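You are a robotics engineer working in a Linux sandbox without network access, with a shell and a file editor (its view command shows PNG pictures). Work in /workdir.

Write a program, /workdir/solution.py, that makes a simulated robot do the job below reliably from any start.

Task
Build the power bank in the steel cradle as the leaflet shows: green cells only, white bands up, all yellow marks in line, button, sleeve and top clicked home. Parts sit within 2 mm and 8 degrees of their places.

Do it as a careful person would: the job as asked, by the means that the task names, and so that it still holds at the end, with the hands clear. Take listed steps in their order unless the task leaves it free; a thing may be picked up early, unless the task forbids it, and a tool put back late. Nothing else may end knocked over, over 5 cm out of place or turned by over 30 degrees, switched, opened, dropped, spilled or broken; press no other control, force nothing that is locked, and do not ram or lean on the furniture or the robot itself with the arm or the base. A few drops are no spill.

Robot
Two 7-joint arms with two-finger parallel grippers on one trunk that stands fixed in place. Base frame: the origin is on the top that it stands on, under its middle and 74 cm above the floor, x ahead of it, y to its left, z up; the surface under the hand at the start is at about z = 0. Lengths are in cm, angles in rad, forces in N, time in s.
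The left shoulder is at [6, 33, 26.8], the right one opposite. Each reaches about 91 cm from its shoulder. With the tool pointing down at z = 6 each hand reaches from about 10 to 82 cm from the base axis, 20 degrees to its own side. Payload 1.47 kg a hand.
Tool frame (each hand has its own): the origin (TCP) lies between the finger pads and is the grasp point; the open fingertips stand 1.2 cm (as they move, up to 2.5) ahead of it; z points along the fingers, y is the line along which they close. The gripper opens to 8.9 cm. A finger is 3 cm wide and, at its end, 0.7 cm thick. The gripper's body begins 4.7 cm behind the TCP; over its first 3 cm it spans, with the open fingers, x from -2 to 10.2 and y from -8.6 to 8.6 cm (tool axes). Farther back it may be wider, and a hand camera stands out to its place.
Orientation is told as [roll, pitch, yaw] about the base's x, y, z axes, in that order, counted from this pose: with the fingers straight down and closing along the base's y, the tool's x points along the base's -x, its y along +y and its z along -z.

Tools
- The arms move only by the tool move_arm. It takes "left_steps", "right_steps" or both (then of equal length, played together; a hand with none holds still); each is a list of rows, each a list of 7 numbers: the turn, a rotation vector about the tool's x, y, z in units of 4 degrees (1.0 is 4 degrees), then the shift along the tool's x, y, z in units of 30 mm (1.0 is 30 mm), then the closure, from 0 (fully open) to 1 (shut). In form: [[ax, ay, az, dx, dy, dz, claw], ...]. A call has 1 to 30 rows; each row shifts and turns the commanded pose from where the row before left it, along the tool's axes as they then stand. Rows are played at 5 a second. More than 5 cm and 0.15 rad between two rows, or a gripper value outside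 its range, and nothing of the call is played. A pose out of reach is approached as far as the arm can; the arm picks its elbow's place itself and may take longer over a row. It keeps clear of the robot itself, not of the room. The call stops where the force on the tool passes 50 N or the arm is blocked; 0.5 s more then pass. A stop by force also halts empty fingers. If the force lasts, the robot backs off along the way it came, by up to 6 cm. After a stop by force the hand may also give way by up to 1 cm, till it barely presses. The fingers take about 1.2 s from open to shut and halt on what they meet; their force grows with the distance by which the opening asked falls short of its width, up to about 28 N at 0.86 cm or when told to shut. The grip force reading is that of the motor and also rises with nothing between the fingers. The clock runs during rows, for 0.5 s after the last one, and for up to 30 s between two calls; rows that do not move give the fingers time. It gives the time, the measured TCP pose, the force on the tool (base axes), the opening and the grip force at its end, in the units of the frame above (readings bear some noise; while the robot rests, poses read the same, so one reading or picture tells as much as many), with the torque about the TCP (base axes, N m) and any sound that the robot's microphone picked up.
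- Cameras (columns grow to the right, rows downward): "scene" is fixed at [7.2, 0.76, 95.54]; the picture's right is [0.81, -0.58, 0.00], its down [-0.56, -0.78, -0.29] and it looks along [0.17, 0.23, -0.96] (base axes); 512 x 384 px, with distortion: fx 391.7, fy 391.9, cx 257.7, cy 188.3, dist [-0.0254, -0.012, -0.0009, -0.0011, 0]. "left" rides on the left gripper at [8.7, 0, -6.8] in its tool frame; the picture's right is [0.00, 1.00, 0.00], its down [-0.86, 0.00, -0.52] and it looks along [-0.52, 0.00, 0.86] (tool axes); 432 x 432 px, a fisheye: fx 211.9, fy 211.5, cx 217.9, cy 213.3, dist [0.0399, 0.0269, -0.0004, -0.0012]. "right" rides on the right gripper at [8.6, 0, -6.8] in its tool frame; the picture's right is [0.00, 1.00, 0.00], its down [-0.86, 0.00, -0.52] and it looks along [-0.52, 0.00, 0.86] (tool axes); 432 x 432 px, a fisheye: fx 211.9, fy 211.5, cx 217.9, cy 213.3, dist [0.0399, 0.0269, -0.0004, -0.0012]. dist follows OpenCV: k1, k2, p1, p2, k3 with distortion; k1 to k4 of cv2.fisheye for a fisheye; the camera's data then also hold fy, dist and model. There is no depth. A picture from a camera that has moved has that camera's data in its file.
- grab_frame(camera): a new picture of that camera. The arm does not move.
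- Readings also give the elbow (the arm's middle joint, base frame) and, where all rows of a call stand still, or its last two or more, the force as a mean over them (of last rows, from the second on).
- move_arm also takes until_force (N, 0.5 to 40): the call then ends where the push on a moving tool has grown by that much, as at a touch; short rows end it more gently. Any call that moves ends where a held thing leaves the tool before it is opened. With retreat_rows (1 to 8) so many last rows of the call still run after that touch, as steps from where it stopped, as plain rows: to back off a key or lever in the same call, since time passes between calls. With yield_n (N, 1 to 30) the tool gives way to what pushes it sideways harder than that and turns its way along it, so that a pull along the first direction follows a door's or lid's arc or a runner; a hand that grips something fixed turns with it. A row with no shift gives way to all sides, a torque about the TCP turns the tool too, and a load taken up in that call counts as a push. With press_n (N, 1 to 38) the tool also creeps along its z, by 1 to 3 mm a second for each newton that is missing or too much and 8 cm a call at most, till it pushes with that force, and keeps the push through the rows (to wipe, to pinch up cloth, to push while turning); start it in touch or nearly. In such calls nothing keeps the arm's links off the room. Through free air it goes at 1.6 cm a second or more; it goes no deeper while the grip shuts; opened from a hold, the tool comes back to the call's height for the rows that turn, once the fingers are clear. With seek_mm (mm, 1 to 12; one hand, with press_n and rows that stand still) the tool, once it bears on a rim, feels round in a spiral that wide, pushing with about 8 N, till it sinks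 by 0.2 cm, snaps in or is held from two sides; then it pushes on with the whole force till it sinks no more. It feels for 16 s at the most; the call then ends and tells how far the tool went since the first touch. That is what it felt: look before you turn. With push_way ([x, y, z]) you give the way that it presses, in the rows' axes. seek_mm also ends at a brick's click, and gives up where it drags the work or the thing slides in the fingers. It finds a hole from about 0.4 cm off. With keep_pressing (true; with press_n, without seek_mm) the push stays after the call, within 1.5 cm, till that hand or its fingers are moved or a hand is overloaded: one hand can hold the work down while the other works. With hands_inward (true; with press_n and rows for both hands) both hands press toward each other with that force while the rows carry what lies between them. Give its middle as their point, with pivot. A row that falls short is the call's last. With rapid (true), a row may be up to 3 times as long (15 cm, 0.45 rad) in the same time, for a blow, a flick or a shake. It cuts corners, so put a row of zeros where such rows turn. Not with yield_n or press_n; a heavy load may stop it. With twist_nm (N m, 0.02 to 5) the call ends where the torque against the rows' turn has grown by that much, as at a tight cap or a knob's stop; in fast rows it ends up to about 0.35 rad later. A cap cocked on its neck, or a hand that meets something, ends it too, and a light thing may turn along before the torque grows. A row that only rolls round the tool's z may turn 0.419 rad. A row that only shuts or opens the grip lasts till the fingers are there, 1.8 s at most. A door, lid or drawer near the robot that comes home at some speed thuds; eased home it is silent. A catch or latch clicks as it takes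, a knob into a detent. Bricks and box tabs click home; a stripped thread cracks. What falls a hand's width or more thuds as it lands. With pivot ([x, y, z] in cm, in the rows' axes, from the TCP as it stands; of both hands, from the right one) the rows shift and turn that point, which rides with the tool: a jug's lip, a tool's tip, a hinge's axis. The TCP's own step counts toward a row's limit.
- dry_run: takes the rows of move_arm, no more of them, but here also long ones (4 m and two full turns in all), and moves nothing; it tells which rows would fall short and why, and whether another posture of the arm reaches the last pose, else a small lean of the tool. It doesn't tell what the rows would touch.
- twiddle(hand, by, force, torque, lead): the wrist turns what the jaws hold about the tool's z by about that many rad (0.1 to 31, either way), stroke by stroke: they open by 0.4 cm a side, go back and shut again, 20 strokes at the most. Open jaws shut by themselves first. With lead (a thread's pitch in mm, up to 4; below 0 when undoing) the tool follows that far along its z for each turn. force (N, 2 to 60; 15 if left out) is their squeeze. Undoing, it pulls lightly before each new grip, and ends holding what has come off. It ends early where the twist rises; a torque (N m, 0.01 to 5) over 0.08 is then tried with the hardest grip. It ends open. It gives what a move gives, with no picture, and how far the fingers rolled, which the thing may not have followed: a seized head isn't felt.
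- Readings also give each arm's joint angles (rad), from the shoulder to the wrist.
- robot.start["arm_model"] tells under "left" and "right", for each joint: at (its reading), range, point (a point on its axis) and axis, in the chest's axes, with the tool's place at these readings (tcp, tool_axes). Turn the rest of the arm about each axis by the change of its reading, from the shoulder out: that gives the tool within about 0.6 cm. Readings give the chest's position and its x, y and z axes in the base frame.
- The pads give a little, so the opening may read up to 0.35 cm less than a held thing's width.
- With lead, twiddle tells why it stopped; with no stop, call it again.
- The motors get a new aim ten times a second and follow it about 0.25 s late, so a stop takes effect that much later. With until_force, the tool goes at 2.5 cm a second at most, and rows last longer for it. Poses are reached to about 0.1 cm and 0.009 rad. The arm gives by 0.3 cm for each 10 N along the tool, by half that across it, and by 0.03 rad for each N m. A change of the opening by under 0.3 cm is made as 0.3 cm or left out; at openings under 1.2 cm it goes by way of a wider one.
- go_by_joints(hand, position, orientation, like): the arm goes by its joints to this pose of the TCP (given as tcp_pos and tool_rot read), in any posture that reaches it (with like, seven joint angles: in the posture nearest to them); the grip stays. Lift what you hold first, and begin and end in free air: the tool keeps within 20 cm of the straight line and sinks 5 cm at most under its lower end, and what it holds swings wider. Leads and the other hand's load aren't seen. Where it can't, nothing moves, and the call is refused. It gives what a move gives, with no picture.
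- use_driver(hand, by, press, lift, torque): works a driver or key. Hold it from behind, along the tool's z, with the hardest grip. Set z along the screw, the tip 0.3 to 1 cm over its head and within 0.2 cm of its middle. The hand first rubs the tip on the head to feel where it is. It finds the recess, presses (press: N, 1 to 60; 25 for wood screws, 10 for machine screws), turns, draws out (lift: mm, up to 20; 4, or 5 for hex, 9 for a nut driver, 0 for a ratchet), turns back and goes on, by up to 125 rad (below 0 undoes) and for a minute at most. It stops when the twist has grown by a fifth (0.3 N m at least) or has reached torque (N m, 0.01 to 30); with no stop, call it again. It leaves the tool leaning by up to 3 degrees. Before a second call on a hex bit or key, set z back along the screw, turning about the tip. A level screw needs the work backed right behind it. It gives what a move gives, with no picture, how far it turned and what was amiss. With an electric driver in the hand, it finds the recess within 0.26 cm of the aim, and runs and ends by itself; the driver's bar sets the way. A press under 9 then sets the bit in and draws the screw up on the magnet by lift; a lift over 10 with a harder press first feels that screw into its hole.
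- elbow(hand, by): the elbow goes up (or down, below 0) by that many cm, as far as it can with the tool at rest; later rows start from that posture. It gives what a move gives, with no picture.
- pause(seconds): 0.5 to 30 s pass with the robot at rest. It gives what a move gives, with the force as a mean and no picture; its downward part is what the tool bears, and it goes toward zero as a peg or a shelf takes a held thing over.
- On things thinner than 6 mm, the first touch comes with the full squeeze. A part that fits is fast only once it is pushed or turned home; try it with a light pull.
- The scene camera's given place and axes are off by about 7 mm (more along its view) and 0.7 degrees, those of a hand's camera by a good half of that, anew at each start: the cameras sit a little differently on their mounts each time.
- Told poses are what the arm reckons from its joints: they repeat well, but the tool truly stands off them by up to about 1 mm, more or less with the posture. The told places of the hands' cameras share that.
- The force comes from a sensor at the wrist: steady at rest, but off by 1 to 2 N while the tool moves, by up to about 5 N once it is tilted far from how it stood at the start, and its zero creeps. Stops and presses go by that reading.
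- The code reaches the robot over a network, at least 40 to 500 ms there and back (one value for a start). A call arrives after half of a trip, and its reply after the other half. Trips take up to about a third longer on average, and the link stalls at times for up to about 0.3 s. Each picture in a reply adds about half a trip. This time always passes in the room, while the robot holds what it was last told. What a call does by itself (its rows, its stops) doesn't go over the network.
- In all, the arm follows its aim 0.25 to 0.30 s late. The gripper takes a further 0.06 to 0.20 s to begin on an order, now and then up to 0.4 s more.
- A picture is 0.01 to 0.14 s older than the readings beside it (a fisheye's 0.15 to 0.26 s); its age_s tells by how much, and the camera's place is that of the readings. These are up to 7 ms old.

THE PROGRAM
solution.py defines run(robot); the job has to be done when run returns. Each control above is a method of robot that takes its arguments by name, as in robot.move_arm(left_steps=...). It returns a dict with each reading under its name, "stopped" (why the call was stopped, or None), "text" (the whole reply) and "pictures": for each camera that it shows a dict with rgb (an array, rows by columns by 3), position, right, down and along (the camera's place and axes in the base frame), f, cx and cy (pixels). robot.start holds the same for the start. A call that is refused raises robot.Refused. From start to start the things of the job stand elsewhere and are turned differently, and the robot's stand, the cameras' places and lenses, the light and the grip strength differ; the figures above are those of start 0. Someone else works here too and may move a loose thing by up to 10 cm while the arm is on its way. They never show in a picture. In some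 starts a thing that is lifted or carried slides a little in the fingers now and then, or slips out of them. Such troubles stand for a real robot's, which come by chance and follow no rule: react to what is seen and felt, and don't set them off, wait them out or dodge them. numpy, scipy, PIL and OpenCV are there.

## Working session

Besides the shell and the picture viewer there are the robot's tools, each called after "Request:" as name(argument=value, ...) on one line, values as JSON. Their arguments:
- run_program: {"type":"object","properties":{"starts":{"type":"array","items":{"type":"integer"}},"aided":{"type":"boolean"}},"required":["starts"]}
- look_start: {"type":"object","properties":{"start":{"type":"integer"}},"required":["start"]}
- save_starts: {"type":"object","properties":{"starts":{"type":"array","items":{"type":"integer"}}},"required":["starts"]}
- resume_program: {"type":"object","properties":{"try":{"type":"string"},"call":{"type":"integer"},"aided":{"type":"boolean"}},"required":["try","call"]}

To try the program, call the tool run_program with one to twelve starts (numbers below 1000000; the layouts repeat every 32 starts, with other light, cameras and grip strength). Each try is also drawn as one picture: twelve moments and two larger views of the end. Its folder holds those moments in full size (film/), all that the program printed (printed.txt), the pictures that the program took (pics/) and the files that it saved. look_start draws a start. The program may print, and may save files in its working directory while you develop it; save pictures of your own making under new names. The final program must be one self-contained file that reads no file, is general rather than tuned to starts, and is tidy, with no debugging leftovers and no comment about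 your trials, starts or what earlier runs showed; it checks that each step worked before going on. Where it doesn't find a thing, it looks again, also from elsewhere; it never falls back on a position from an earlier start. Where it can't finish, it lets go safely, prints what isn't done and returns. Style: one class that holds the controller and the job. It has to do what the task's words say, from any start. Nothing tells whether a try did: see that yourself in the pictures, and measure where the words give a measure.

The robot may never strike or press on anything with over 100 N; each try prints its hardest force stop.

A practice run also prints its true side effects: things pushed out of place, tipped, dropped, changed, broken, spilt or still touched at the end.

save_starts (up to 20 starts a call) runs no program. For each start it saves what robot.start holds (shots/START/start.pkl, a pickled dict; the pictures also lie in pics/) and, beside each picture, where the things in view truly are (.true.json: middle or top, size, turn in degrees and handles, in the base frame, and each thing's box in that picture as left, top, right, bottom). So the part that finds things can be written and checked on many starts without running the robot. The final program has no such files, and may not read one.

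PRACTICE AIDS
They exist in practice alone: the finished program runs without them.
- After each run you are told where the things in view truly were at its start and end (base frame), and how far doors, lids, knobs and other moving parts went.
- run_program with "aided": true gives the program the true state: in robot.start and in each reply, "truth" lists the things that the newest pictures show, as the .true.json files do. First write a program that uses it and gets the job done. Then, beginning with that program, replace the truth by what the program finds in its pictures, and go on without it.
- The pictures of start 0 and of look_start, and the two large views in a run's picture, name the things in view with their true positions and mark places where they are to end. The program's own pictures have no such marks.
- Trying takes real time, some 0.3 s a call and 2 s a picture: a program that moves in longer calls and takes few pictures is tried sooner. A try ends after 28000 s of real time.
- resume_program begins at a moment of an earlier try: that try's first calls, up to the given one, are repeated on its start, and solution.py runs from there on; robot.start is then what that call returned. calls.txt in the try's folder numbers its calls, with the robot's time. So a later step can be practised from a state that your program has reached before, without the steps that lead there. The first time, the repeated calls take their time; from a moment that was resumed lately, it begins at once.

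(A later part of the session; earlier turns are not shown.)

```bash
cd /workdir && cat src/m3b.py src/m0c.py
```

```text
    # ------------------------------------------------------------------ finding a part that lies askew

    def colour_spots(self, views, kind):
        """Points above the table, best first, at which the views agree on the colour of a kind."""
        grid = self.ground(0.6) + np.arange(0.3, 13, 0.6)[:, None, None, None] * UP
        shown, votes = np.zeros((2, *grid.shape[:3]))
        for view in views:
            colour, eye = self.coloured(view, kind), self.camera(view)[:3, 3]
            for level, points in enumerate(grid):
                seen = np.linalg.norm(points - eye, axis=2) < 45
                seen[seen] = self.in_sight(view, points[seen], self.others(), 0.1)
                vote = self.sample(colour, self.project(view, points[seen]))
                shown[level][seen] += 1
                behind = eye + (points[seen][vote > 0] - eye) * eye[2] / (eye[2] - points[0, 0, 2])
                plain = self.in_sight(view, behind, [*self.fixtures, self.stack[0]], 0.2)
                vote[vote > 0] *= np.where(plain, 1, 0.6)
                votes[level][seen] += vote
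        size = np.cbrt(np.ptp(kind.hull, axis=0).prod())
        blobs = gaussian_filter((votes / np.maximum(shown, 2)) ** 3, size / 2, mode="constant")
        peaks = (blobs > 0.04) & (blobs == maximum_filter(blobs, 7))
        return list(grid[peaks][np.argsort(-blobs[peaks])])

    def could_lie(self, thing, seat):
        """Whether a thing is above the table, and either clear of all others or upright on its way
        into the build."""
        away = self.middle(thing) - apply(seat, thing.kind.middle)
        entering = np.linalg.norm(away[:2]) < 3.5 and away[2] > -0.25 and abs(thing.pose[2, 2]) > 0.7
        return apply(thing.pose, thing.kind.hull)[:, 2].min() > -0.5 and not any(
            self.overlap(thing, other) for other in self.loose + self.stack
            if not entering or other.kind is thing.kind)

    def match_askew(self, views, kind, spot, seat):
        """The thing near a spot, turned any way, that fits several views best; None if none does."""
        others = [t for t in self.others() if t.kind is BENCH or np.linalg.norm(self.middle(t) - spot) < 20]
        colours, middle = [self.coloured(view, kind) for view in views], pose(kind.middle)
        turns = [pose(turn=self.random.normal(0, (0.22, 0.22, 0)))
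                 @ flat_pose(0, 0, self.random.normal(yaw_of(seat), yaws)) @ pose(turn=fall)
                 for edge in ON_AN_EDGE * 20
                 for yaws, fall in [(0.1, (0, 0, 0)), (3, (0, 0, 0)), (3, edge), (3, *FACE_DOWN)]]
        poses = [pose(spot, T[:3, :3]) @ inverse(middle) for T in (seat, *turns)]
        for reach, count, turn, keep in ((1.5, 11, 0.15, 25), (0.6, 7, 0.1, 12), (0.3, 5, 0.05, 6),
                                         (0.15, 5, 0, 3)):
            shifts = np.array(list(itertools.product(np.linspace(-reach, reach, count), repeat=3)))
            things = [Record(kind=kind, pose=T, misses=0, perched=True) for T in poses]
            for thing in things:
                scores = [self.scan(*pair, thing, shifts, others) for pair in zip(views, colours)]
                scores = sum(np.full(len(shifts), 0.5) if s is None else s for s in scores) / len(views)
                thing.quality = scores.max() + 0.08 * (thing.pose[2, 2] > 0.8)
                thing.pose = pose(shifts[scores.argmax()]) @ thing.pose
            things.sort(key=lambda thing: -thing.quality)
            things = list(itertools.islice((t for t in things if self.could_lie(t, seat)), keep))
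            poses = [thing.pose @ middle @ pose(turn=self.random.normal(0, turn, 3) * (i > 0))
                     @ inverse(middle) for thing in things for i in range(7)]
        for thing in things:
            for view in views * 3:
                self.refit(view, [thing], pose(self.middle(thing)), [0.15] * 3 + [0.05] * 3)
            seen = [(view, self.match(view, kind, [thing.pose], 0.05, others)) for view in views]
            thing.sightings = [found.sightings[0] for _, found in seen if found]
            thing.quality = np.mean([found.support * min(1, 0.45 + found.fill) if found else 0.4
                                     for _, found in seen])
            thing.quality += 0.08 * (thing.pose[2, 2] > 0.8) - max(
                0.0, np.mean([self.spills(view, thing) for view in views]) - 0.25)
        return max((t for t in things if len(t.sightings) > 1), key=lambda t: t.quality, default=None)
def sign(spots, beside, normals, size, colour, contrast, plain=None):
    """Patches that stand out from what lies beside them, or else from a plain shade, and so tell
    which way round a thing is."""
    return Record(spots=np.array(spots, float), beside=np.array(beside or spots, float), size=size,
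                  normals=np.array(normals, float), mix=np.array(colour) / contrast, plain=plain)


def yellow_mark(y, z, size, contrast, normal=UP):
    return sign([(-0.2, y, z), (0.2, y, z)], [(-1.2, y, z), (1.2, y, z)], [normal] * 2, size,
                (0, 1, -1), contrast)


def white_band(radius, z, plain_z):
    ring = Rotation.from_rotvec(np.outer(np.arange(12) * np.pi / 6, UP)).apply((1, 0, 0))
    return sign(radius * ring + z * UP, list(radius * ring + plain_z * UP), ring, 0.45, (0, 1, 1), 0.2)


def hollows(spots, beside, normal, size, contrast, plain=None):
    return sign(spots, beside, [normal] * len(spots), size, (-1, 0, 0), contrast, plain)


def kind(name, solids, lines=(), marks=(), signs=(), cover=(), colour=None, fill=0.9, clear=0.8,
         height=None, sides=1, same_sides=False, tube=False, falls=(), count=1, width=0, hold=None):
    """What a thing looks like and how it is held.

    fill, clear: the shares of its inside that have its colour, and of its edges that show.
    cover: solids of another colour. sides: how often its outline repeats in a turn (0: round).
    falls: the turns by which it may have tipped after a drop. hold: where the fingertips go.
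    """
    body = solids[0]
    height = height or max(solid.high for solid in solids)
    middle = pose((0, 0, height / 2))
    twins = [flat_pose(0, 0, k * np.pi / 2) for k in range(1 if same_sides else 4)]
    if hold and not cover:
        twins += [middle @ pose(turn=(np.pi, 0, 0)) @ inverse(middle) @ twin for twin in twins]
    rests = [(np.eye(4), 2 * np.pi / sides if sides else 0)]
    rests += [(pose(turn=fall), np.pi if same_sides else 2 * np.pi) for fall in falls]
    inner = body.middle + body.half * list(itertools.product((-0.6, -0.2, 0.2, 0.6), repeat=3))
    if tube:
        inner[:, :2] *= 0.93 * body.half[0] / np.abs(inner[:, :2]).max(1, keepdims=True)
    hull = np.vstack([np.insert(s.ring, 2, z, axis=1) for s in solids for z in (s.low, s.high)])
    return Record(name=name, solids=solids, shapes=[*solids, *lines, *marks], signs=signs,
                  cover=Record(solids=cover), colour=np.array(colour), fill=fill, clear=clear,
                  height=height, middle=middle[:3, 3], hull=hull, inner=inner, round=not sides,
                  twins=twins, rests=rests, count=count, width=width, hold=hold)


# Colours are ranges of brightness, redness and blueness, as logarithms relative to the table.
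ANY, GREY_RED, GREY_BLUE = (-9, 9), (-0.16, 0.08), (0.06, 0.45)
ON_ITS_SIDE, FACE_DOWN = [(np.pi / 2, 0, 0)], [(np.pi, 0, 0)]
ON_AN_EDGE = [(np.pi / 2, 0, 0), (0, np.pi / 2, 0), (-np.pi / 2, 0, 0), (0, -np.pi / 2, 0)]
CRADLE = kind("cradle", [prism(0, 0, 0, 1.6, 4.76, corner=0.75), prism(0, 0, 1.6, 2.45, 3.16)],
              lines=[flat(0, 0, 2.45, 2.7)], marks=[flat(0, -4, 1.6, 0.7, 0.3)],
              signs=[yellow_mark(-4, 1.6, 0.6, 0.25)],
              colour=[(-1.3, 0.5), GREY_RED, GREY_BLUE], clear=0.65, sides=4)
WELLS = list(itertools.product((1.05, -1.05), repeat=2))
SHELL = kind("shell", [prism(0, 0, 0, 2.55, 2.47, corner=0.38), prism(0, 0, 2.55, 3.55, 2.27)],
             lines=[flat(0, 0, 3.55, 2.08)], marks=[prism(0, -2.5, 1.1, 2.35, 0.5, 0.02)],
             signs=[yellow_mark(-2.5, 1.6, 1.0, 0.2, (0, -1, 0)),
                    hollows([(x, y, 3.55) for x, y in WELLS], None, UP, 1.5, 0.4, plain=(-1.5, 0, 0))],
             colour=[(-9, -1.2), (-0.27, 9), (-0.05, 9)], clear=0.62, height=3.6, sides=4,
             falls=ON_ITS_SIDE, width=5.0, hold=(0, 0, 1.6))
CELL = kind("cell", [disc(0, 0, 0, 6.4, 0.88)],
            lines=[flat(0, 0, 6.4, 0.52, corner=0.52)], marks=[disc(0, 0, 5.43, 5.89, 0.89)],
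            signs=[white_band(0.89, 5.66, 4.6)],
            colour=[ANY, (-9, -0.2), (-9, -0.1)], height=6.5, sides=0, same_sides=True,
            falls=ON_ITS_SIDE, count=4, width=1.8, hold=(0, 0, 5.2))
CAP = kind("cap", [prism(0, 0, 0, 0.9, 2.23, corner=0.2)],
           lines=[flat(0.7, 0, 0.9, 0.3, 1.3), flat(-0.7, 0, 0.9, 0.3, 1.3)],
           marks=[flat(0, -2.08, 0.9, 0.5, 0.15)], signs=[yellow_mark(-2.05, 0.9, 0.35, 0.08)],
           colour=[(-0.45, 9), GREY_RED, (0.05, 0.45)], fill=0.8, sides=2,
           falls=FACE_DOWN + ON_AN_EDGE[:2], width=4.45, hold=(0, 0, 0.15))
SOCKETS = prism(-0.4, 0.85, 0.2, 1.5, 1.28, 0.76, 0.2)
BOARD = kind("board", [prism(0, 0, 0, 0.14, 1.9, corner=0.3), SOCKETS], cover=[SOCKETS],
             lines=[flat(1.4, 1.4, 0.14, 0.2, corner=0.2), flat(-1.4, -1.4, 0.14, 0.2, corner=0.2)],
             marks=[flat(0, -1.74, 0.14, 0.5, 0.18)], signs=[yellow_mark(-1.72, 0.14, 0.36, 0.2)],
             colour=[ANY, (-9, -0.09), (0.27, 9)], fill=0.55,
             falls=FACE_DOWN + [(-1.78, 0, 0), (0, -1.73, 0)], width=2.6, hold=(-0.4, 0.85, 0.6))
BUTTON = kind("button", [disc(0, 0, 0, 1.02, 0.59)],
              signs=[hollows([(0, 0, 0)] * 2, [(0.44, 0, 0), (0, 0.44, 0)], -UP, 0.5, 0.25)],
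              colour=[ANY, (0.25, 9), (-9, -0.1)], height=1.1, sides=0, same_sides=True,
              falls=ON_ITS_SIDE, width=1.2, hold=(0, 0, 0.2))
SLEEVE = kind("sleeve", [prism(0, 0, 0, 5.32, 2.5, corner=0.44)], tube=True,
              lines=[flat(0, 0, 5.32, 2.33, corner=0.28)],
              colour=[ANY, (-9, -0.35), (-0.1, 0.35)], fill=0.7, clear=0.75, height=5.4, sides=4,
              same_sides=True, falls=ON_ITS_SIDE, width=5.0, hold=(0, 0, 3.4))
TOP = kind("top", [prism(0, 0, 0.45, 1.08, 2.5, corner=0.44), prism(0, 0, 0, 0.45, 2.29, corner=0.2)],
           lines=[flat(-0.4, 0.86, 1.08, 1.45, 0.89), flat(0, -0.78, 1.08, 0.75, corner=0.75)],
           marks=[flat(0, -2.1, 1.08, 0.62, 0.2)], signs=[yellow_mark(-2.1, 1.08, 0.4, 0.2)],
           colour=[(-1.7, -0.4), GREY_RED, GREY_BLUE], fill=0.5, height=1.1,
           falls=FACE_DOWN + ON_AN_EDGE, width=5.0, hold=(0, 0, 0.3))
PARTS = [SHELL, CELL, CAP, BOARD, BUTTON, SLEEVE, TOP]

# The fixed bench in the cradle's frame: two walls, the cell stand, its rusty cell, two instruments.
BENCH = kind("bench", [prism(-33.3, 0, 0, 150, 5, 150), prism(0, 42, 0, 150, 150, 5),
                       prism(18, -3.5, 0, 2.2, 2, 10.8), prism(18, 0.8, 0, 7.1, 0.9, 0.9),
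                       prism(54, 13.5, 0, 9.4, 19.5, 5.5), prism(54, 29.4, 0, 28, 21, 7.8)])
LEAFLET = kind("leaflet", [prism(0, 0.15, 0, 29.5, 21, 0.15), prism(0, 0, 9, 30, 21, 1.2)])
LEAFLET_LEAN = pose(turn=(-0.44, 0, 0))
LEAFLET_LINES = np.array(list(itertools.product(np.arange(13, 18.1, 0.25), np.radians(range(-4, 5)))))
LEAFLET_SHIFTS = np.arange(-7, 7.1, 0.5)


def step(part, on, seat, rim, let_go=None, turns=(0,), click=False, fingertips=None):
    """A step of the leaflet. Heights are those of the part's foot: where it would meet a rim and
    where it is let go. fingertips: their opening, if the part is pushed home after letting go."""
    return Record(kind=part, on=on, seat=pose(seat), rim=rim, let_go=let_go or seat[2],
                  turns=np.radians(turns), click=click, fingertips=fingertips)


STEPS = [
    step(SHELL, CRADLE, (0, 0, 1.6), 2.45),
    *(step(CELL, SHELL, (x, y, 1.9), 5.2, 3.6, range(0, 360, 45)) for x, y in WELLS),
    step(CAP, SHELL, (0, 0, 7.7), 8.4),
    step(BOARD, CAP, (0, 0, 8.65), 9.3),
    step(BUTTON, BOARD, (0, -0.78, 9.2), 9.7, 9.35, (90,), click=True),
    step(SLEEVE, CAP, (0, 0, 4.2), 8.7, 4.35, (0, 90, 180, 270), click=True, fingertips=4.2),
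    step(TOP, SLEEVE, (0, 0, 9.1), 9.9, 9.55, click=True, fingertips=3.7)]
```

```bash
cd /workdir && sed -n 1,340p src/m4.py
```

```text
    # ------------------------------------------------------------------ looking round

    def look(self):
        self.call("pause", seconds=0.5)
        picture = self.call("grab_frame", camera=self.hand)["pictures"][self.hand]
        view = self.last_view[self.hand] = self.view_of(picture, self.hand)
        self.study(view)
        self.views = self.views[-19:] + [view]
        for old in self.views[-4:-3]:
            old.rgb, old.edges, old.shades = None, None, old.shades.astype(np.float16)
        return view

    def go(self, plan):
        self.travel(plan.posture, self.surroundings(self.opening(), load=self.load_of(self.held)))

    def plan_way(self, way, world, posture=None):
        """The best posture for a way of the tool: near the given one and not far from the usual."""
        posture = self.joints() if posture is None else posture
        usual = np.r_[self.arms[self.hand].usual[:6], posture[6]]
        return self.posture_along(way, world, (posture + usual) / 2)

    def look_for(self, points, weights, normals=None):
        """Looks from the new place that shows the most of these points."""
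        gaps = np.linalg.norm(points[:, None] - points, axis=2)
        centre = points[(np.exp(-0.5 * (gaps / 12) ** 2) @ weights).argmax()]
        sight = Record(**vars(self.last_view[self.hand]))
        gripper, others = np.vstack(self.hand_spheres(self.opening())), self.others(self.held)
        gripper = gripper[np.linalg.norm(gripper[:, :3] - self.lens[self.hand][:3, 3], axis=1) > 6]
        options = []
        shifts = np.arange(-16, 17, 8)
        for x, y, yaw, z in itertools.product(shifts, shifts, np.arange(8) * np.pi / 4, (15, 21)):
            tool = flat_pose(centre[0] + x, centre[1] + y, yaw, z) @ pose(turn=TOOL_DOWN)
            sight.told = tool @ self.lens[self.hand]
            sight.robot = np.c_[apply(tool, gripper[:, :3]), gripper[:, 3]]
            worth = weights * self.clearness(sight, points, others)
            if normals is not None:
                towards = sight.told[:3, 3] - points
                facing = (towards * normals).sum(1) / np.linalg.norm(towards, axis=1)
                worth *= np.clip(2.5 * facing - 0.5, 0, 1)
            been = np.array([np.linalg.norm((view.told - sight.told)[:3, 3]) for view in self.views[-8:]])
            options.append((worth.sum() * np.prod(1 - 0.8 * np.exp(-0.5 * (been / 5) ** 2)), tool))
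        self.unseen[np.linalg.norm(self.patches[:, :2] - centre[:2], axis=1) < 9] *= 0.7
        world, plans = self.surroundings(self.opening()), []
        for worth, tool in sorted(options, key=lambda option: -option[0]):
            if worth <= 0 or len(plans) > 14 or plans and worth < 0.5 * plans[0].worth:
                break
            plan = self.plan_way([tool], world)
            if plan and plan.room > 0.8:
                plan.worth = worth
                plans.append(plan)
        if not plans:
            return False
        self.go(max(plans, key=lambda plan: plan.worth / (2.5 + plan.cost)))
        self.look()
        return True

    def find_cradle(self):
        """Looks for the cradle from where the hands are, turning the wrists if need be."""
        for hand in self.arms:
            self.last_view[hand] = self.view_of(self.robot.start["pictures"][hand], hand)
            self.lens[hand] = inverse(self.tool(hand)) @ self.last_view[hand].told
            self.study(self.last_view[hand])
        starts = {hand: self.tool(hand) for hand in self.arms}
        for lean, hand, turn in itertools.product((0, 0.3), self.arms, (-1.3, 1.3, -2.6, 2.6, 0)):
            if self.stack:
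                break
            self.hand = hand
            tool = starts[hand] @ pose(turn=(0, 0, turn)) @ pose(turn=(0, lean, 0))
            plan = self.posture_along([tool], self.surroundings(FULL_OPENING), self.joints())
            if plan and plan.room > 0 and np.abs(plan.posture - self.joints())[:6].max() < 0.7:
                self.go(plan)
                self.look()
        if not self.stack:
            raise Setback("the cradle is nowhere to be seen")

    def lacking(self):
        """The kinds of which fewer parts are known for sure than the power bank needs."""
        sure = [*self.stack, *(thing for thing in self.loose if len(thing.sightings) > 1)]
        return [kind for kind in PARTS if sum(thing.kind is kind for thing in sure) < kind.count]

    def find(self, kind):
        """Looks round till all parts are known, and which way round one of this kind is; gives that
        one, or None."""
        def appeal(part):
            return (2 * part.perched + (part.pose[2, 2] > 0.9)
                    + 0.3 * np.mean([seen.quality for seen in part.sightings])
                    - 0.005 * np.linalg.norm(self.middle(part) - self.tool()[:3, 3]))

        for attempt in range(40):
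            doubtful = [self.middle(t) + t.kind.height * UP for t in self.loose if len(t.sightings) < 2]
            choice = [t for t in self.loose if t.kind is kind and len(t.sightings) > 1]
            if self.lacking() and (doubtful or self.unseen.max() > 0.05) and (attempt < 8 or not choice):
                worth = self.unseen > 0.1 * self.unseen.max()
                weights = np.r_[self.unseen[worth], np.full(len(doubtful), 3.0)]
                if self.look_for(np.vstack([self.patches[worth], *doubtful]), weights) or not choice:
                    continue
            if not choice:
                break
            thing = max(choice, key=appeal)
            if not thing.rivals or attempt > 30:
                return thing
            signs = [(apply(T, mark.spots), mark.normals @ T[:3, :3].T)
                     for T in (thing.pose, *thing.rivals) for mark in kind.signs]
            spots, normals = (np.vstack(values) for values in zip(*signs))
            if not self.look_for(spots, np.ones(len(spots)), normals):
                return thing
        return None

    def forget_doubtful(self, kind, place, radius):
        """Forgets the parts of a kind that have been seen only once, within a radius of a place."""
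        self.loose = [t for t in self.loose if t.kind is not kind or len(t.sightings) > 1
                      or np.linalg.norm((self.middle(t) - place)[:2]) > radius]

    def seek(self, step, place):
        """Looks from three sides for a missing part that may lie askew or on something near a place."""
        kind, seat = step.kind, self.seat_of(step)
        points = place + list(itertools.product((-3, 0, 3), (-3, 0, 3), (0, 1.5)))
        views = []
        for _ in range(3):
            self.forget_doubtful(kind, place, 2.5)
            if kind in self.lacking() and self.look_for(points, np.ones(len(points))):
                views.append(self.views[-1])
        if len(views) < 2 or kind not in self.lacking():
            return
        self.forget_doubtful(kind, place, np.inf)
        seats = [apply(self.seat_of(s), kind.middle) for s in self.steps_left() if s.kind is kind]
        spots = [[spot for spot in group if np.linalg.norm((spot - place)[:2]) < 9]
                 for group in (seats, self.colour_spots(views, kind))]
        found = filter(None, (self.match_askew(views, kind, spot, seat) for spot in spots[0] + spots[1][:2]))
        thing = max(found, key=lambda thing: thing.quality, default=None)
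        if thing and thing.quality > 0.7:
            self.loose.append(thing)
            self.orient(thing)

    def locate(self, step):
        """A loose part for a step, wherever it has got to; one that is in the way comes first."""
        build = self.stack[0].pose[:3, 3] + self.stack_top() * UP
        if self.shaken:
            self.seek(step, build)
        if len(self.misfits) > 1 and np.linalg.norm(self.misfits[-1] - self.misfits[-2]) < 1.5:
            self.seek(step, self.misfits.pop())  # seen there from afar, it does not fit from close by
        thing = self.find(step.kind)
        if not thing:
            for place in [build, *self.colour_spots(self.views, step.kind)[:2]]:
                self.seek(step, place)
            thing = self.find(step.kind)
        if thing:
            return thing
        if self.strikes % 2:
            self.change_hands()
        self.tumbled.add(step.kind.name)
        self.unseen[:] = 1.0
        self.strikes += 1
        raise Setback(f"no {step.kind.name} is to be seen")

    def plan_rest(self):
        """A posture in which this arm waits, high up and out of the other one's way."""
        arm, world = self.arms[self.hand], self.surroundings(FULL_OPENING)
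        tools = [flat_pose(*arm.foot[:2], bearing) @ flat_pose(30, 0, yaw, 48) @ pose(turn=TOOL_DOWN)
                 for bearing in np.arange(-0.5, 1.1, 0.5) * np.sign(arm.foot[1]) for yaw in (0, 1.6, -1.6)]
        postures = np.vstack([self.postures_for(tool)[::2] for tool in tools])
        room = np.minimum(self.arm_room(postures, world), self.hand_room(self.tools_at(postures), world))

        def worth(posture):
            spheres = self.body_spheres(self.hand, posture)[np.count_nonzero(arm.link < 2):]
            low = spheres[spheres[:, 2] < 52]
            gaps = [(np.linalg.norm(low[:, :2] - spot, axis=1) - low[:, 3]).min()
                    for spot in (self.stack[0].pose[:2, 3], (18, 0.3 * arm.foot[1]))]
            return np.minimum(gaps, 18).sum() - 3 * np.linalg.norm((posture - arm.usual) * JOINT_WEIGHTS)
        return max(postures[room > 2], key=worth, default=self.joints())

    def change_hands(self):
        """Sends the working arm to its rest and goes on with the other one."""
        arm = self.arms[self.hand]
        self.go(Record(posture=arm.rest))
        self.hand = OTHER[self.hand]

    # ------------------------------------------------------------------ taking a part

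    @staticmethod
    def load_of(thing):
        """A thing in the hand as spheres in the tool frame."""
        if thing is None:
            return None
        half = np.ptp(thing.kind.hull, axis=0) / 2
        radius = min(half.min(), 1.3)
        spots = [np.linspace(radius - h, h - radius, int(np.ceil(h / radius))) for h in half]
        centres = thing.kind.hull.min(0) + half + list(itertools.product(*spots))
        return np.c_[apply(thing.in_hand, centres), np.full(len(centres), radius)]

    def raised(self, tool, height):
        """A pose of the tool so much higher: straight up, or slanting away from an arm's foot."""
        away = min((tool[:2, 3] - arm.foot[:2] for arm in self.arms.values()), key=np.linalg.norm)
        distance = np.linalg.norm(away)
        return pose((*away / distance * min(0.3 * height, 0.9) * (distance < 12), height)) @ tool

    def way_down(self, tool, height):
        """Poses on the way down to a pose of the tool."""
        return [self.raised(tool, h) for h in np.linspace(height, 0, int(height / 1.8) + 2)]

    def headroom(self, tool, opening, load=None):
        """How far the tool has to rise for hand and load to be above all loose parts."""
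        spheres = np.vstack([*self.hand_spheres(opening), *([] if load is None else [load])])
        return CLEAR_HEIGHT + 0.3 - (apply(tool, spheres[:, :3])[:, 2] - spheres[:, 3]).min()

    def feel_down(self, goal, step=0.3):
        """Goes toward a pose till the hand touches something; tells whether it got there."""
        for _ in range(4):
            before = self.tool()[:3, 3]
            stopped = self.line(goal, step, until_force=4.5)["stopped"]
            self.check_hold()
            if not stopped or np.linalg.norm(self.tool()[:3, 3] - goal[:3, 3]) < 0.1:
                return True
            if np.linalg.norm(self.tool()[:3, 3] - before) < 0.15:
                break
        return False

    def rise(self, least=0.0):
        """Lifts the hand straight up, till it and its load are above all loose parts."""
        height = max(least, self.headroom(self.tool(), self.opening(), self.load_of(self.held)))
        first, last = (self.raised(self.tool(), h) for h in (min(height, 3.0), height))
        for goal in [first] * bool(np.any(first[:2, 3] != self.tool()[:2, 3])) + [last] * 3:
            if self.tool()[2, 3] < goal[2, 3] - 0.3:
                self.line(goal, 1.5)
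                self.check_hold()

    def by_the_build(self, thing):
        return np.linalg.norm((self.middle(thing) - self.stack[0].pose[:3, 3])[:2]) < 8

    def lift_for(self, thing):
        """How far a part has to be drawn straight up to come free of the build."""
        lowest = apply(thing.pose, thing.kind.hull)[:, 2].min()
        return self.by_the_build(thing) * (lowest > 0.5) * max(0.0, self.stack_top() + 1.5 - lowest)

    def check_hold(self):
        """Raises a Setback if the fingers have closed further on the part that they held."""
        held = self.held
        if not held or self.opening() > held.width - 0.35:
            return
        self.call("pause", seconds=2.0)
        if self.opening() > 0.6 * held.width:
            held.width = self.opening()
            self.gauge_held(self.look(), 2.0)
            raise Setback(f"the {held.kind.name} slid in the fingers")
        held.pose, held.sightings, self.held = self.tool() @ held.in_hand, [], None
        self.tumbled.add(held.kind.name)
        self.shaken, self.sleeve_up = self.shaken or self.by_the_build(held), UP
        self.lose(held)
        self.set_fingers(6.0)
        raise Setback(f"the {held.kind.name} slipped out of the fingers")

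    def refit(self, view, things, frame, spread, home=None, tether=0.15):
        """Corrects the poses of things to what this view shows; tells how well it shows them (0..1).

        With home, a point that the frame should be near, it also starts from beside them, so as
        not to take one edge for the next; tether is what a cm from that point counts against a fit.
        """
        others, found = self.others(*things), []
        for x, y in itertools.product((0,) if home is None else (0, -0.22, 0.22), repeat=2):
            shift = flat_pose(x, y)
            guesses = [Record(kind=thing.kind, pose=shift @ thing.pose) for thing in things]
            seen = self.fit(view, guesses, shift @ frame, spread, others)
            if seen and seen.support > 0.3:
                move = seen.move @ shift
                away = 0 if home is None else np.linalg.norm((move @ frame)[:2, 3] - home[:2])
                found.append((seen.support - tether * away, seen.support, move))
        _, support, move = max(found, key=lambda entry: entry[0], default=(0, 0, np.eye(4)))
        for thing in things:
            thing.pose = move @ thing.pose
        return support

    def gauge_held(self, view, slide):
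        """Measures how the part sits in the fingers; it may have slid down so far, and swung."""
        held, tool = self.held, self.tool()
        spread = [0.08, 0.08, 0.3, 0.005, 0.04, 0.01] if slide else [0.1, 0.06, 0.04, 0.003, 0.01, 0.01]
        held.pose = tool @ held.in_hand
        frame = pose(apply(tool, (0, 0, tip_ahead(held.width) - 0.6)), tool[:3, :3])
        others, found = self.others(held), []
        for drop in np.arange(0, slide + 0.01, 0.3):
            guess = Record(kind=held.kind, pose=pose(-drop * UP) @ held.pose)
            seen = self.fit(view, [guess], frame, spread, others)
            if seen:
                found.append((seen.support - 0.1 * drop, seen.move @ guess.pose))
        support, fitted = max(found, key=lambda entry: entry[0], default=(0, None))
        if support > 0.3:
            held.in_hand = inverse(tool) @ fitted
        return support

    def approach(self, thing, grip, gape):
        """Brings the fingers to a loose part, checking on the way down that it still is there."""
        self.set_fingers(gape)
        self.go(grip.plan)
        planned = grip.goal
        top = apply(thing.pose, thing.kind.hull)[:, 2].max()
        over = top + 1.0 + self.headroom(planned, gape) - CLEAR_HEIGHT
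        upright = thing.kind.round and abs(thing.pose[2, 2]) > 0.7
        rocking = [0.08, 0.02, 0.02] if thing.perched else [0.01, 0.002, 0.002]
        spread = [0.15, 0.15, *rocking, 1e-4 if upright else 0.03]
        for height in (over, 0.0, None):
            view = self.look()
            known, frame = any(thing is t for t in self.loose), pose(self.middle(thing))
            seen = known and not thing.misses and self.refit(view, [thing], frame, spread, frame[:3, 3])
            if not seen:
                self.misfits.append(frame[:3, 3])
            if known and not seen:
                self.lose(thing, 4.0)
            goal = thing.pose @ grip.tool
            if (not seen or np.linalg.norm(goal[:3, 3] - planned[:3, 3]) > 0.8
                    or np.linalg.norm(turn_between(goal, planned)) > 0.25):
                raise Setback(f"the {thing.kind.name} is not where it was")
            if height is None:
                self.line(goal)
            elif not self.feel_down(self.raised(goal, height), 0.6 if height else 0.3):
                raise Setback(f"the fingers met something beside the {thing.kind.name}")
            elif not gape:
                break
        if gape and np.linalg.norm(self.tool()[:3, 3] - goal[:3, 3]) > 0.35:
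            self.arms[self.hand].shunned.append(self.joints())
            raise Setback(f"the hand fell short of the {thing.kind.name}")
        return goal

    def take(self, thing, grip):
        """Picks a loose part up and measures how it sits in the fingers."""
        gape = grip.width + 1.4
        goal = self.approach(thing, grip, gape)
        self.set_fingers(0)
        if abs(self.opening() - grip.width) > 0.3:
            self.set_fingers(gape)
            self.lose(thing)
            raise Setback(f"the fingers did not close on the {thing.kind.name} as they should")
        error = inverse(self.tool()) @ goal
        error = pose(error[:3, 3] * (1, 0, 1), turn_between(np.eye(4), error) * (0, 1, 0))
        self.loose = [t for t in self.loose if t is not thing]
        self.landmarks.append(thing)
        self.held = Record(kind=thing.kind, in_hand=error @ inverse(grip.tool) @ grip.spin,
                           width=grip.width, stand=grip.stand, tries=0 if thing.perched else grip.tries)
        self.failed_grips.pop()
        self.gauge_held(self.look(), 0)
        if self.lift_for(thing):
```

```bash
cd /workdir && sed -n 340,670p src/m4.py
```

```text
        if self.lift_for(thing):
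            self.line(pose(self.lift_for(thing) * UP) @ self.tool(), 0.3)
        self.rise()

    # ------------------------------------------------------------------ building

    def steps_left(self):
        return [step for step in STEPS if all(step.seat is not thing.seat for thing in self.stack)]

    def seat_of(self, step):
        """Where a step's part belongs, going by the part that guides it in."""
        guide = next(thing for thing in self.stack if thing.kind is step.on)
        place = inverse(self.stack[0].pose) @ guide.pose @ inverse(guide.seat)
        yaw = (yaw_of(place) + np.pi / 4) % (np.pi / 2) - np.pi / 4
        middle = apply(place, guide.seat[:3, 3] + guide.kind.middle)
        return self.stack[0].pose @ flat_pose(*middle[:2], yaw) @ step.seat

    def tool_at(self, step, turn, foot, in_hand):
        """The tool's pose that holds the part over its seat, its foot at this height."""
        return self.seat_of(step) @ flat_pose(0, 0, turn, foot - step.seat[2, 3]) @ inverse(in_hand)

    def stack_top(self):
        """The height of the build so far; the cap's posts stand out above its plate."""
        return max(t.pose[2, 3] + (1.6 if t.kind is CAP else t.kind.height) for t in self.stack)

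    def plan_seating(self, step, held, posture):
        """The cheapest way, from a posture, of bringing a part so held down onto its seat."""
        world = self.surroundings(held.width + 0.8, ignore=self.stack)
        hover, plans = max(self.stack_top() + 1.5, CLEAR_HEIGHT + 0.5), []
        for turn in step.turns:
            tool = self.tool_at(step, turn, step.let_go, held.in_hand)
            plan = self.plan_way(self.way_down(tool, hover - step.let_go), world, posture)
            if plan:
                plan.turn, plan.hover = turn, hover
                plans.append(plan)
        return min(plans, key=lambda plan: plan.cost, default=None)

    def plan_grip(self, thing, tool, width, pull=None):
        """A grip, given in the thing's frame, with the posture to begin it from; None if blocked."""
        goal, gape = thing.pose @ tool, width and width + 1.4
        way = self.way_down(goal, max(4.0, self.headroom(goal, gape), self.lift_for(thing)))
        pads = self.hand_spheres(width)[1]
        if (apply(goal, pads[:, :3])[:, 2] - pads[:, 3]).min() < -0.2:
            return None
        if pull is not None:
            way += [pose(share * pull) @ goal for share in (0.35, 0.7, 1)]
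            way += self.way_down(way[-1], self.headroom(goal, gape))[-2::-1]
        plan = self.plan_way(way, self.surroundings(gape, ignore=[thing]))
        doubt = sum(np.exp(-np.sum(np.square([*(T[:3, 3] - goal[:3, 3]) / 2, *turn_between(T, goal) / 0.4])))
                    for T in self.failed_grips)
        return plan and Record(hand=self.hand, tool=tool, goal=goal, width=width, pull=pull, plan=plan,
                               room=plan.room, cost=plan.cost + 6 * doubt,
                               spin=np.eye(4), stand=np.eye(4), tries=0)

    def building_grip(self, thing, step):
        """The best grip from above by which a standing part can be both taken and seated."""
        kind, grips = thing.kind, []
        if thing.pose[2, 2] < 0.8:
            return None
        x, y, tips = kind.hold
        yaws = range(0, 360, 30) if kind.round else (90, 270) if kind is BOARD else range(0, 360, 90)
        for beside in (1.0, -1.0) if kind is BUTTON else (0.0,):  # the button sits close to the sockets
            down = pose((-beside, 0, tips + tip_ahead(kind.width)), TOOL_DOWN)
            tools = [flat_pose(x, y, yaw) @ down for yaw in np.radians(yaws)]
            found = filter(None, (self.plan_grip(thing, tool, kind.width) for tool in tools))
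            for grip in sorted(found, key=lambda grip: grip.cost)[:2 if kind.round else 4]:
                if kind.round:
                    grip.spin = flat_pose(0, 0, yaw_of(grip.tool) + np.pi * (beside >= 0))
                held = Record(width=kind.width, in_hand=inverse(grip.tool) @ grip.spin)
                seating = self.plan_seating(step, held, grip.plan.posture)
                if seating:
                    grip.room, grip.tries = min(grip.room, seating.room), 2
                    grip.worth = 3.5 - grip.cost / 4 - seating.cost / 4 - 1.5 * max(0, 1 - grip.room)
                    grips.append(grip)
        return max(grips, key=lambda grip: grip.worth, default=None)

    def with_either_hand(self, planner, *arguments):
        """The grips that a planner finds for the working hand and, short of room, for the other."""
        working, grips = self.hand, []
        for self.hand in (working, OTHER[working]):
            grip = planner(*arguments)
            if grip:
                grip.worth += 0.3 * (self.hand == working)
                grips.append(grip)
                easy = grip.room > 0.8 and grip.cost < 9 and abs(grip.plan.posture[4]) < 1.5
                if easy and grip.stand[2, 2] > 0.3:
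                    break
        self.hand = working
        return grips

    def add_to_build(self, step, turn):
        seat = self.seat_of(step) @ flat_pose(0, 0, turn)
        self.stack.append(Record(kind=step.kind, pose=seat, seat=step.seat, step=step, sightings=[]))
        self.unchecked = True

    def fallen_in(self, thing):
        """Counts a part to the build if it has fallen into a seat that centres it; tells whether."""
        kind = thing.kind
        for step in (step for step in self.steps_left() if step.kind is kind and self.strikes < 2):
            off = inverse(self.seat_of(step)) @ thing.pose
            turn = min(step.turns, key=lambda turn: abs(wrap(turn - yaw_of(off))))
            if ((kind is CELL or step.fingertips or kind.name in self.clicked)
                    and off[2, 2] > 0.99 and thing.pose[2, 3] < step.let_go + 0.3
                    and np.linalg.norm(apply(off, kind.middle)[:2]) < 0.3
                    and (kind.round or abs(wrap(turn - yaw_of(off))) < 0.1)):
                self.loose = [t for t in self.loose if t is not thing]
                self.add_to_build(step, turn)
                self.shaken = False
                return True
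        return False

    def check_build(self):
        """Strikes from the build what a falling part has knocked off it; tells whether all is there."""
        self.shaken, count = False, len(self.stack)
        while self.stack[-1].kind in (CAP, BOARD, BUTTON) and not self.sees_seated():
            self.tumbled.add(self.stack[-1].kind.name)
            self.lose(self.stack.pop())
        if len(self.stack) < count:
            raise Setback("parts have been knocked off the build")

    def fetch(self, step):
        """Finds a step's part and takes it up, to seat it or else to set it down in a better way."""
        thing = self.locate(step)
        if self.fallen_in(thing):
            return
        if self.shaken and not thing.perched:
            return self.check_build()
        grips = self.with_either_hand(self.building_grip, thing, step)
        if not any(grip.room > 0.3 and grip.cost < 12 for grip in grips):
            grips += self.with_either_hand(self.turning_grip, thing)
        if not any(grip.room > 0.3 and grip.cost < 12 for grip in grips):
            grips += self.with_either_hand(self.pulling_grip, thing)
        if not grips:
            self.lose(thing, 4.0)
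            raise Setback(f"neither hand can get at the {thing.kind.name}")
        grip = max(grips, key=lambda grip: grip.worth)
        if grip.hand != self.hand:
            self.change_hands()
        for _ in range(4 - self.views_taken[self.hand]):
            self.look_for(np.array([self.middle(t) + t.kind.height * UP for t in self.loose + self.stack]),
                          np.array([1.0 + 3 * (t is thing) for t in self.loose + self.stack]))
        self.failed_grips.append(grip.goal)
        if grip.pull is None:
            self.take(thing, grip)
        else:
            self.pull(thing, grip)

    def gauge_stack(self, view, step):
        """Measures the part that guides this step's part in, together with what it stands on."""
        guide = next(thing for thing in self.stack if thing.kind is step.on)
        frame, home = pose(self.middle(guide)), (self.stack[0].pose @ guide.seat)[:3, 3]
        self.refit(view, self.stack[1:] or self.stack, frame, [0.1, 0.1, 0.02, 0.002, 0.002, 0.02], home, 0.9)
        if len(self.stack) > 2:
            self.refit(view, [guide], frame, [0.03, 0.03, 0.01, 0.002, 0.002, 0.01])

    def foot_height(self):
        return (self.tool() @ self.held.in_hand)[2, 3]

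    def press(self, force, **options):
        """Pushes down, giving way sideways."""
        self.play(self.still(8), press_n=force, **options or {"yield_n": 1.5})

    def ease(self):
        self.play(self.still(6), press_n=1.5, yield_n=1)

    def click_home(self):
        """Pushes harder and harder till the part has clicked; tells whether it has."""
        for force in (9, 15, 21, 27, 34):
            if self.step.kind.name not in self.clicked:
                self.press(force)
        self.ease()
        return self.step.kind.name in self.clicked

    def lower_in(self, step, turn):
        """Lowers the held part into its place; tells whether it went in."""
        def tool_at(foot):
            return self.tool_at(step, turn, foot, self.held.in_hand)

        self.line(tool_at(self.foot_height()))
        drop = step.kind is CELL
        self.feel_down(tool_at(step.let_go - (0 if drop else 0.7)), 0.15)
        for options in ({}, {"seek_mm": 3}):
            if self.foot_height() > step.let_go + 0.25:
                self.press(8, **options)
                self.ease()
                self.check_hold()
        return self.foot_height() < step.let_go + 0.3

    def install(self, step):
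        """Brings the held part to its place, lets it go there and checks it."""
        plan = self.plan_seating(step, self.held, self.joints())
        if plan is None:
            raise Setback(f"the {step.kind.name} cannot be brought to its place as it is held")
        self.go(plan)
        for foot in (plan.hover, step.rim + 0.5):
            self.line(self.tool_at(step, plan.turn, self.foot_height(), self.held.in_hand))
            self.feel_down(self.tool_at(step, plan.turn, foot, self.held.in_hand))
            view = self.look()
            self.check_hold()
            self.gauge_held(view, 0.9)
            self.gauge_stack(view, step)
        if not self.lower_in(step, plan.turn) and step.kind.name not in self.clicked:
            self.shaken = True
            self.rise(plan.hover - self.foot_height())
            raise Setback(f"the {step.kind.name} did not go in")
        if step.click and not step.fingertips and not self.click_home():
            self.rise(plan.hover - self.foot_height())
            raise Setback(f"the {step.kind.name} did not click")
        self.set_fingers(self.held.width + 0.8)
        self.held, self.shaken = None, False
        self.add_to_build(step, plan.turn)
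        self.rise(4.0)

    def push_home(self, step):
        """Pushes the topmost part home with both fingertips on its rim."""
        self.set_fingers(step.fingertips)
        height = step.kind.height + tip_ahead(step.fingertips)
        rims = [self.stack[-1].pose @ flat_pose(0, 0, k * np.pi / 2, height) @ pose(turn=TOOL_DOWN)
                for k in range(4)]
        rim = min(rims, key=lambda rim: np.linalg.norm(turn_between(rim, self.tool())))
        if np.abs((rim - self.tool())[:2] / (0.1, 0.1, 0.1, 1.0)).max() > 1:
            world = self.surroundings(step.fingertips, ignore=self.stack)
            plans = [(self.plan_way(self.way_down(rim, 4.0), world), rim) for rim in rims]
            plan, rim = min(plans, key=lambda entry: entry[0].cost if entry[0] else np.inf)
            if not plan:
                self.change_hands()
                raise Setback(f"this hand cannot push the {step.kind.name} home")
            self.go(plan)
        self.line(pose(1.5 * UP) @ rim)
        self.feel_down(pose(-0.5 * UP) @ rim, 0.15)
        self.click_home()
        self.rise(4.0)

    def shows_seated(self, view):
        """Whether a view shows the topmost part in its place."""
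        thing = self.stack[-1]
        self.gauge_stack(view, thing.step)
        spread = [0.1, 0.1, 0.02, 0.002, 0.002, 1e-4 if thing.kind.round else 0.03]
        support = self.refit(view, [thing], pose(self.middle(thing)), spread)
        return support > 0.6 * thing.kind.clear and self.filled(view, thing, self.others(thing))[1] > 0.4

    def sees_seated(self):
        """Whether the topmost part is seen in its place, from one of two new sides."""
        top = apply(self.stack[-1].pose, [(0, 0, self.stack[-1].kind.height + 0.1)])
        return any(self.look_for(top, np.ones(1)) and self.shows_seated(self.views[-1]) for _ in range(2))

    def finish(self, step):
        """Pushes the topmost part home if need be, and checks that it is in place."""
        name = step.kind.name
        if step.fingertips and name not in self.clicked:
            self.push_home(step)
        self.set_fingers(7.0)
        seen = self.shows_seated(self.look()) or self.sees_seated()
        self.unchecked = False
        if name in self.clicked if step.fingertips else seen:
            return
        if step.kind is SLEEVE and name in self.tumbled:  # upside down it looks the same, but has no catch
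            self.sleeve_up = -UP
        self.strikes, self.shaken = self.strikes + bool(step.fingertips), True
        self.tumbled.add(name)
        self.lose(self.stack.pop())
        raise Setback(f"the {name} is not home")

    def carry_out(self):
        """Adds a part to the build, going about it anew after each setback."""
        done, self.failed_grips, self.misfits, self.strikes = len(self.stack), [], [], 0
        for arm in self.arms.values():
            arm.shunned = []
        for _ in range(50):
            step = self.step = self.stack[-1].step if self.unchecked else self.steps_left()[0]
            try:
                self.check_hold()
                self.rise()
                if self.unchecked:
                    self.finish(step)
                elif not self.held:
                    self.fetch(step)
                elif self.held.tries:
                    self.held.tries -= 1
                    self.install(step)
                else:
                    self.put_down(step)
            except (Setback, self.robot.Refused) as setback:
                print(f"Setback: {setback}.")
            if len(self.stack) > done and not self.unchecked:
                return
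            if self.strikes > 3:
                break
        raise Setback(f"the {self.step.kind.name} could not be put in")

    def get_ready(self):
        """Finds the cradle and sends the arm that is farther from it to its rest."""
        self.find_cradle()
        cradle = self.stack[0].pose[:3, 3]
        self.hand = max(self.arms, key=lambda hand: np.linalg.norm(self.arms[hand].foot - cradle))
        self.arms[self.hand].rest = self.plan_rest()
        self.change_hands()
        self.arms[self.hand].rest = self.plan_rest()

    def withdraw(self):
        """Sets down whatever is still held and takes the hand away from the bench."""
        mishaps = suppress(Setback, self.robot.Refused)
        with mishaps:
            if self.held:
                self.put_down(self.step)
        with mishaps:
            if self.held:
                self.feel_down(pose(-self.tool()[2, 3] * UP) @ self.tool())
                self.set_fingers(self.held.width + 1.4)
                self.held = None
        with mishaps:
            self.rise()
            if self.arms[self.hand].rest is not None:
                self.change_hands()

    def build(self):
        """Does the whole job, or as much of it as it can, and tells what is left."""
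        try:
            self.get_ready()
            while self.steps_left():
                self.carry_out()
            print("The power bank is built.")
        except (Setback, self.robot.Refused) as setback:
            left = [self.step] * self.unchecked + self.steps_left()
            print(f"Gave up: {setback}. Not done: {', '.join(step.kind.name for step in left)}.")
        finally:
            self.withdraw()
```

```bash
cd /workdir && cat chk.py | head -60; cat pc.py; cat t6.py; cat t5.py; ls runs | tail -30; ls cases
```

```text
import sys,glob,json,numpy as np,cv2
CR={**{k:(32.6,27) for k in (0,2,5,8,13,21,24)},**{k:(32.6,47) for k in (6,12,17,23,31)},18:(32.6,37),20:(27.6,42),30:(22.6,27)}
def row(d):
    s=int(d.split('start')[1]); c=np.array(CR.get(s%32,(56.3,31.4))); groups=[]; last=-9
    for i,f in enumerate(sorted(glob.glob(d+'/pics/*.json'),key=lambda f:int(f.split('/')[-1].split('_')[0]))):
        j=json.load(open(f))
        if j.get('model')!='fisheye': continue
        R=np.array([j['right'],j['down'],j['along']]).T; p=np.array(j['position'])
        Rt=R@np.array([[0,1,0],[-.86,0,-.52],[-.52,0,.86]]); tcp=p-Rt@[8.7,0,-6.8]
        if np.linalg.norm(tcp[:2]-c)<3 and Rt[2,2]<-0.98 and tcp[2]<19:
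            if i!=last+1: groups.append([])
            groups[-1].append((f,j,R,p)); last=i
    out=[]
    for g in [g for g in groups if len(g)>2][-6:]:
        f,j,R,p=g[-1]; im=cv2.imread(f[:-4]+'png'); q=R.T@(np.r_[c,7.6]-p)
        (u,v),=cv2.fisheye.projectPoints(q.reshape(1,1,3),np.zeros(3),np.zeros(3),np.array([[j['f'],0,j['cx']],[0,j['fy'],j['cy']],[0,0,1]]),np.array(j['dist']))[0][0]
        h=int(4.6*j['f']/np.linalg.norm(q)); im=cv2.resize(cv2.getRectSubPix(im,(2*h,2*h),(u,v)),(200,200),interpolation=cv2.INTER_CUBIC)
        cv2.putText(im,'%d %s'%(s,f.split('/')[-1][:3]),(2,12),0,0.42,(0,255,255),1); out.append(im)
    return np.hstack([np.zeros((200,200,3),np.uint8)]*(6-len(out))+out)
ds=sorted(glob.glob('runs/%s_start*'%sys.argv[1]))
for k in range(0,len(ds),6): cv2.imwrite('v/chk%d.png'%(k//6),np.vstack([row(d) for d in ds[k:k+6]]))
from dr import *
import json,time
START=pickle.load(open(sorted(glob.glob('cases/*'))[0],'rb'))['start']
def files(d): return {int(f.split('/')[-1].split('_')[0]):f for f in sorted(glob.glob(d+'/pics/*.json')) if 'scene' not in f and 'true' not in f and '000_' not in f}
def view(j,f,opening=7.0):
    p=json.load(open(f)); p['rgb']=cv2.imread(f[:-4]+'png')[...,::-1].copy(); hand='left' if 'left' in f else 'right'
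    R=np.array([p['right'],p['down'],p['along']]).T; Rt=Rotation.from_matrix(R@np.array([[0,1,0],[-.86,0,-.52],[-.52,0,.86]])).as_matrix()
    T=pose(np.array(p['position'])-Rt@[8.7,0,-6.8],Rt); g=np.vstack(j.hand_spheres(opening)); g[:,:3]=apply(T,g[:,:3])
    j.body_spheres=lambda h,posture=None:g; j.hand=hand; v=j.view_of(p,hand); v.tool=T; v.n=int(f.split('/')[-1].split('_')[0]); return v
def begin(d,count=6):
    j=m.Dev(rp.Fake(START,[],0)); j.say=lambda *a:None; j.truth=[]; F=files(d)
    for n in sorted(F)[:count]: j.study(view(j,F[n]))
    return j,F
def built(j,k):
    j.stack=j.stack[:1]
    for s in STEPS[:k]: j.add_to_build(s,0)
    j.loose=[]; j.step=STEPS[k]; j.landmarks=[]
from pc import *
j,F=begin('runs/032_start5038',8); built(j,9); c=np.array([40.7,31.4,2.5]); ims=[]
for n in (524,532,562,591,594,607,618,642,652,698):
    v=view(j,F[n],6); j.read_colours(v)
    poses=[j.resting(TOP,flat_pose(0,0,y)@T,c*(1,1,0)) for T,_ in TOP.rests[2:] for y in np.arange(48)*np.pi/24]
    poses=[T for T in poses if T[:3,2]@(0.98,-0.18,0)>0.97]
    t=j.match(v,TOP,poses,0.6,j.others()); ims.append(rp.label(rp.overlay(j,v,[t],j.others(),size=250),'%d %.2f f%.2f sp%.2f'%(n,t.sightings[0].support,t.fill,j.spills(v,t))))
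    print(n,j.middle(t),t.pose[:3,2])
rp.sheet(ims,5)
d='runs/027_start2033'; j,F=begin(d,8); built(j,6); G=sorted(F)
for p,l in ((51,(9.78,1.45)),(52,(9.78,1.45)),(53,(9.78,1.45)),(54,(9.78,1.45)),(55,(9.78,1.45)),(58,(-12.24,-8.23)),(59,(-12.24,-8.23)),(60,(-12.24,-8.23)),(61,(-12.24,-8.23))):
    v=view(j,F[G[p-1]],5.2); j.read_colours(v); c=apply(j.stack[0].pose,(*l,0)); s=[]
    for T,span in BOARD.rests:
        t=j.match(v,BOARD,[j.resting(BOARD,flat_pose(0,0,y)@T,c) for y in np.arange(48)*np.pi/24],1.5,j.others())
        s.append('%.2f share %.2f'%(t.sightings[0].support,j.sample(j.coloured(v,BOARD),j.project(v,apply(t.pose,BOARD.inner))).mean()) if t else '-')
    print(p,s)
from pc import *
import sys
def grabs(d): return sorted(files(d))
def true_at(d,name,tilt):
    start,log=pickle.load(open(d+'/log.pkl','rb')); p=0; r=[]
    for c,a,x in log:
        if c=='grab_frame':
            p+=1
            r+=[(p,t['centre']) for t in x['truth'] if m.NAMES.get(t['name'])==name and abs(t['tilt']-tilt)<3 and t['centre'][2]<2.6]
    return r
def test(d,kind,k,c,a,b,most=9):
    j,F=begin(d,8); built(j,k); c=np.array(c); print('##',d,kind.name,c); cnt=0
    for n in sorted(F):
        if not a<=n<=b: continue
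        if np.linalg.norm(c-json.load(open(F[n]))['position'])>32: continue
        v=view(j,F[n],6)
        if not j.in_sight(v,c+[[0,0,.6],[1,1,0],[-1,-1,0],[1,-1,0],[-1,1,0]],j.others()).all(): continue
        j.read_colours(v); t0=time.time(); s=[]; rests=kind.rests; j.tumbled={kind.name}
        for rest in rests:
            kind.rests=[rest]; r=[t for t in j.discover(v,kind) if np.linalg.norm((j.middle(t)-c)[:2])<3]; t=max(r,key=lambda t:t.quality,default=None)
            s.append('%.2f/%.2f'%(t.quality,t.sightings[0].support) if t else '    -    ')
        kind.rests=rests; print(n,'d%2.0f'%np.linalg.norm(j.camera(v)[:3,3]-c),' '.join(s),'%.1fs'%(time.time()-t0),flush=True); cnt+=1
        if cnt>=most: break
def dev(d,kind,k,tilt,after=0):
    r=[x for x in true_at(d,kind.name,tilt) if x[0]>after]; G=grabs(d); c=r[0][1]; r=[x for x in r if np.linalg.norm(np.subtract(x[1],c))<.2]
    test(d,kind,k,c,G[r[0][0]-1],G[r[-1][0]-1])
if sys.argv[1]=='0':
    test('runs/032_start5038',TOP,9,(40.7,31.4,2.5),520,800,12); test('runs/032_start5037',BOARD,6,(22.1,3.2,1),510,680); test('runs/032_start5037',BOARD,6,(42,21,1.7),700,1000); dev('runs/029_start3047',BOARD,6,0,44)
else:
    dev('runs/030_start4018',BOARD,6,103); dev('runs/030_start4025',BOARD,6,98); dev('runs/027_start2033',BOARD,6,180); dev('runs/029_start3034',CAP,5,169)
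030_start4002
030_start4006
030_start4012
030_start4018
030_start4025
031_sol.py
031_start5024
031_start5025
031_start5026
031_start5027
031_start5028
031_start5029
031_start5030
031_start5031
031_start5032
031_start5033
031_start5034
031_start5035
032_start5036
032_start5037
032_start5038
032_start5039
032_start5040
032_start5041
032_start5042
032_start5043
032_start5044
032_start5045
032_start5046
032_start5047
028_3011_17.pkl
028_3027_17.pkl
029_3008_59.pkl
029_3008_90.pkl
029_3033_20.pkl
029_3033_35.pkl
029_3033_62.pkl
029_3033_83.pkl
029_3034_146.pkl
029_3034_155.pkl
029_3034_219.pkl
029_3034_258.pkl
029_3034_48.pkl
029_3034_92.pkl
029_3035_103.pkl
029_3035_67.pkl
029_3035_82.pkl
029_3036_63.pkl
029_3037_115.pkl
029_3041_22.pkl
029_3041_37.pkl
029_3041_70.pkl
029_3044_79.pkl
029_3047_81.pkl
029_3050_106.pkl
029_3050_130.pkl
029_3050_145.pkl
029_3050_53.pkl
029_3050_62.pkl
029_3055_17.pkl
029_3062_16.pkl
```

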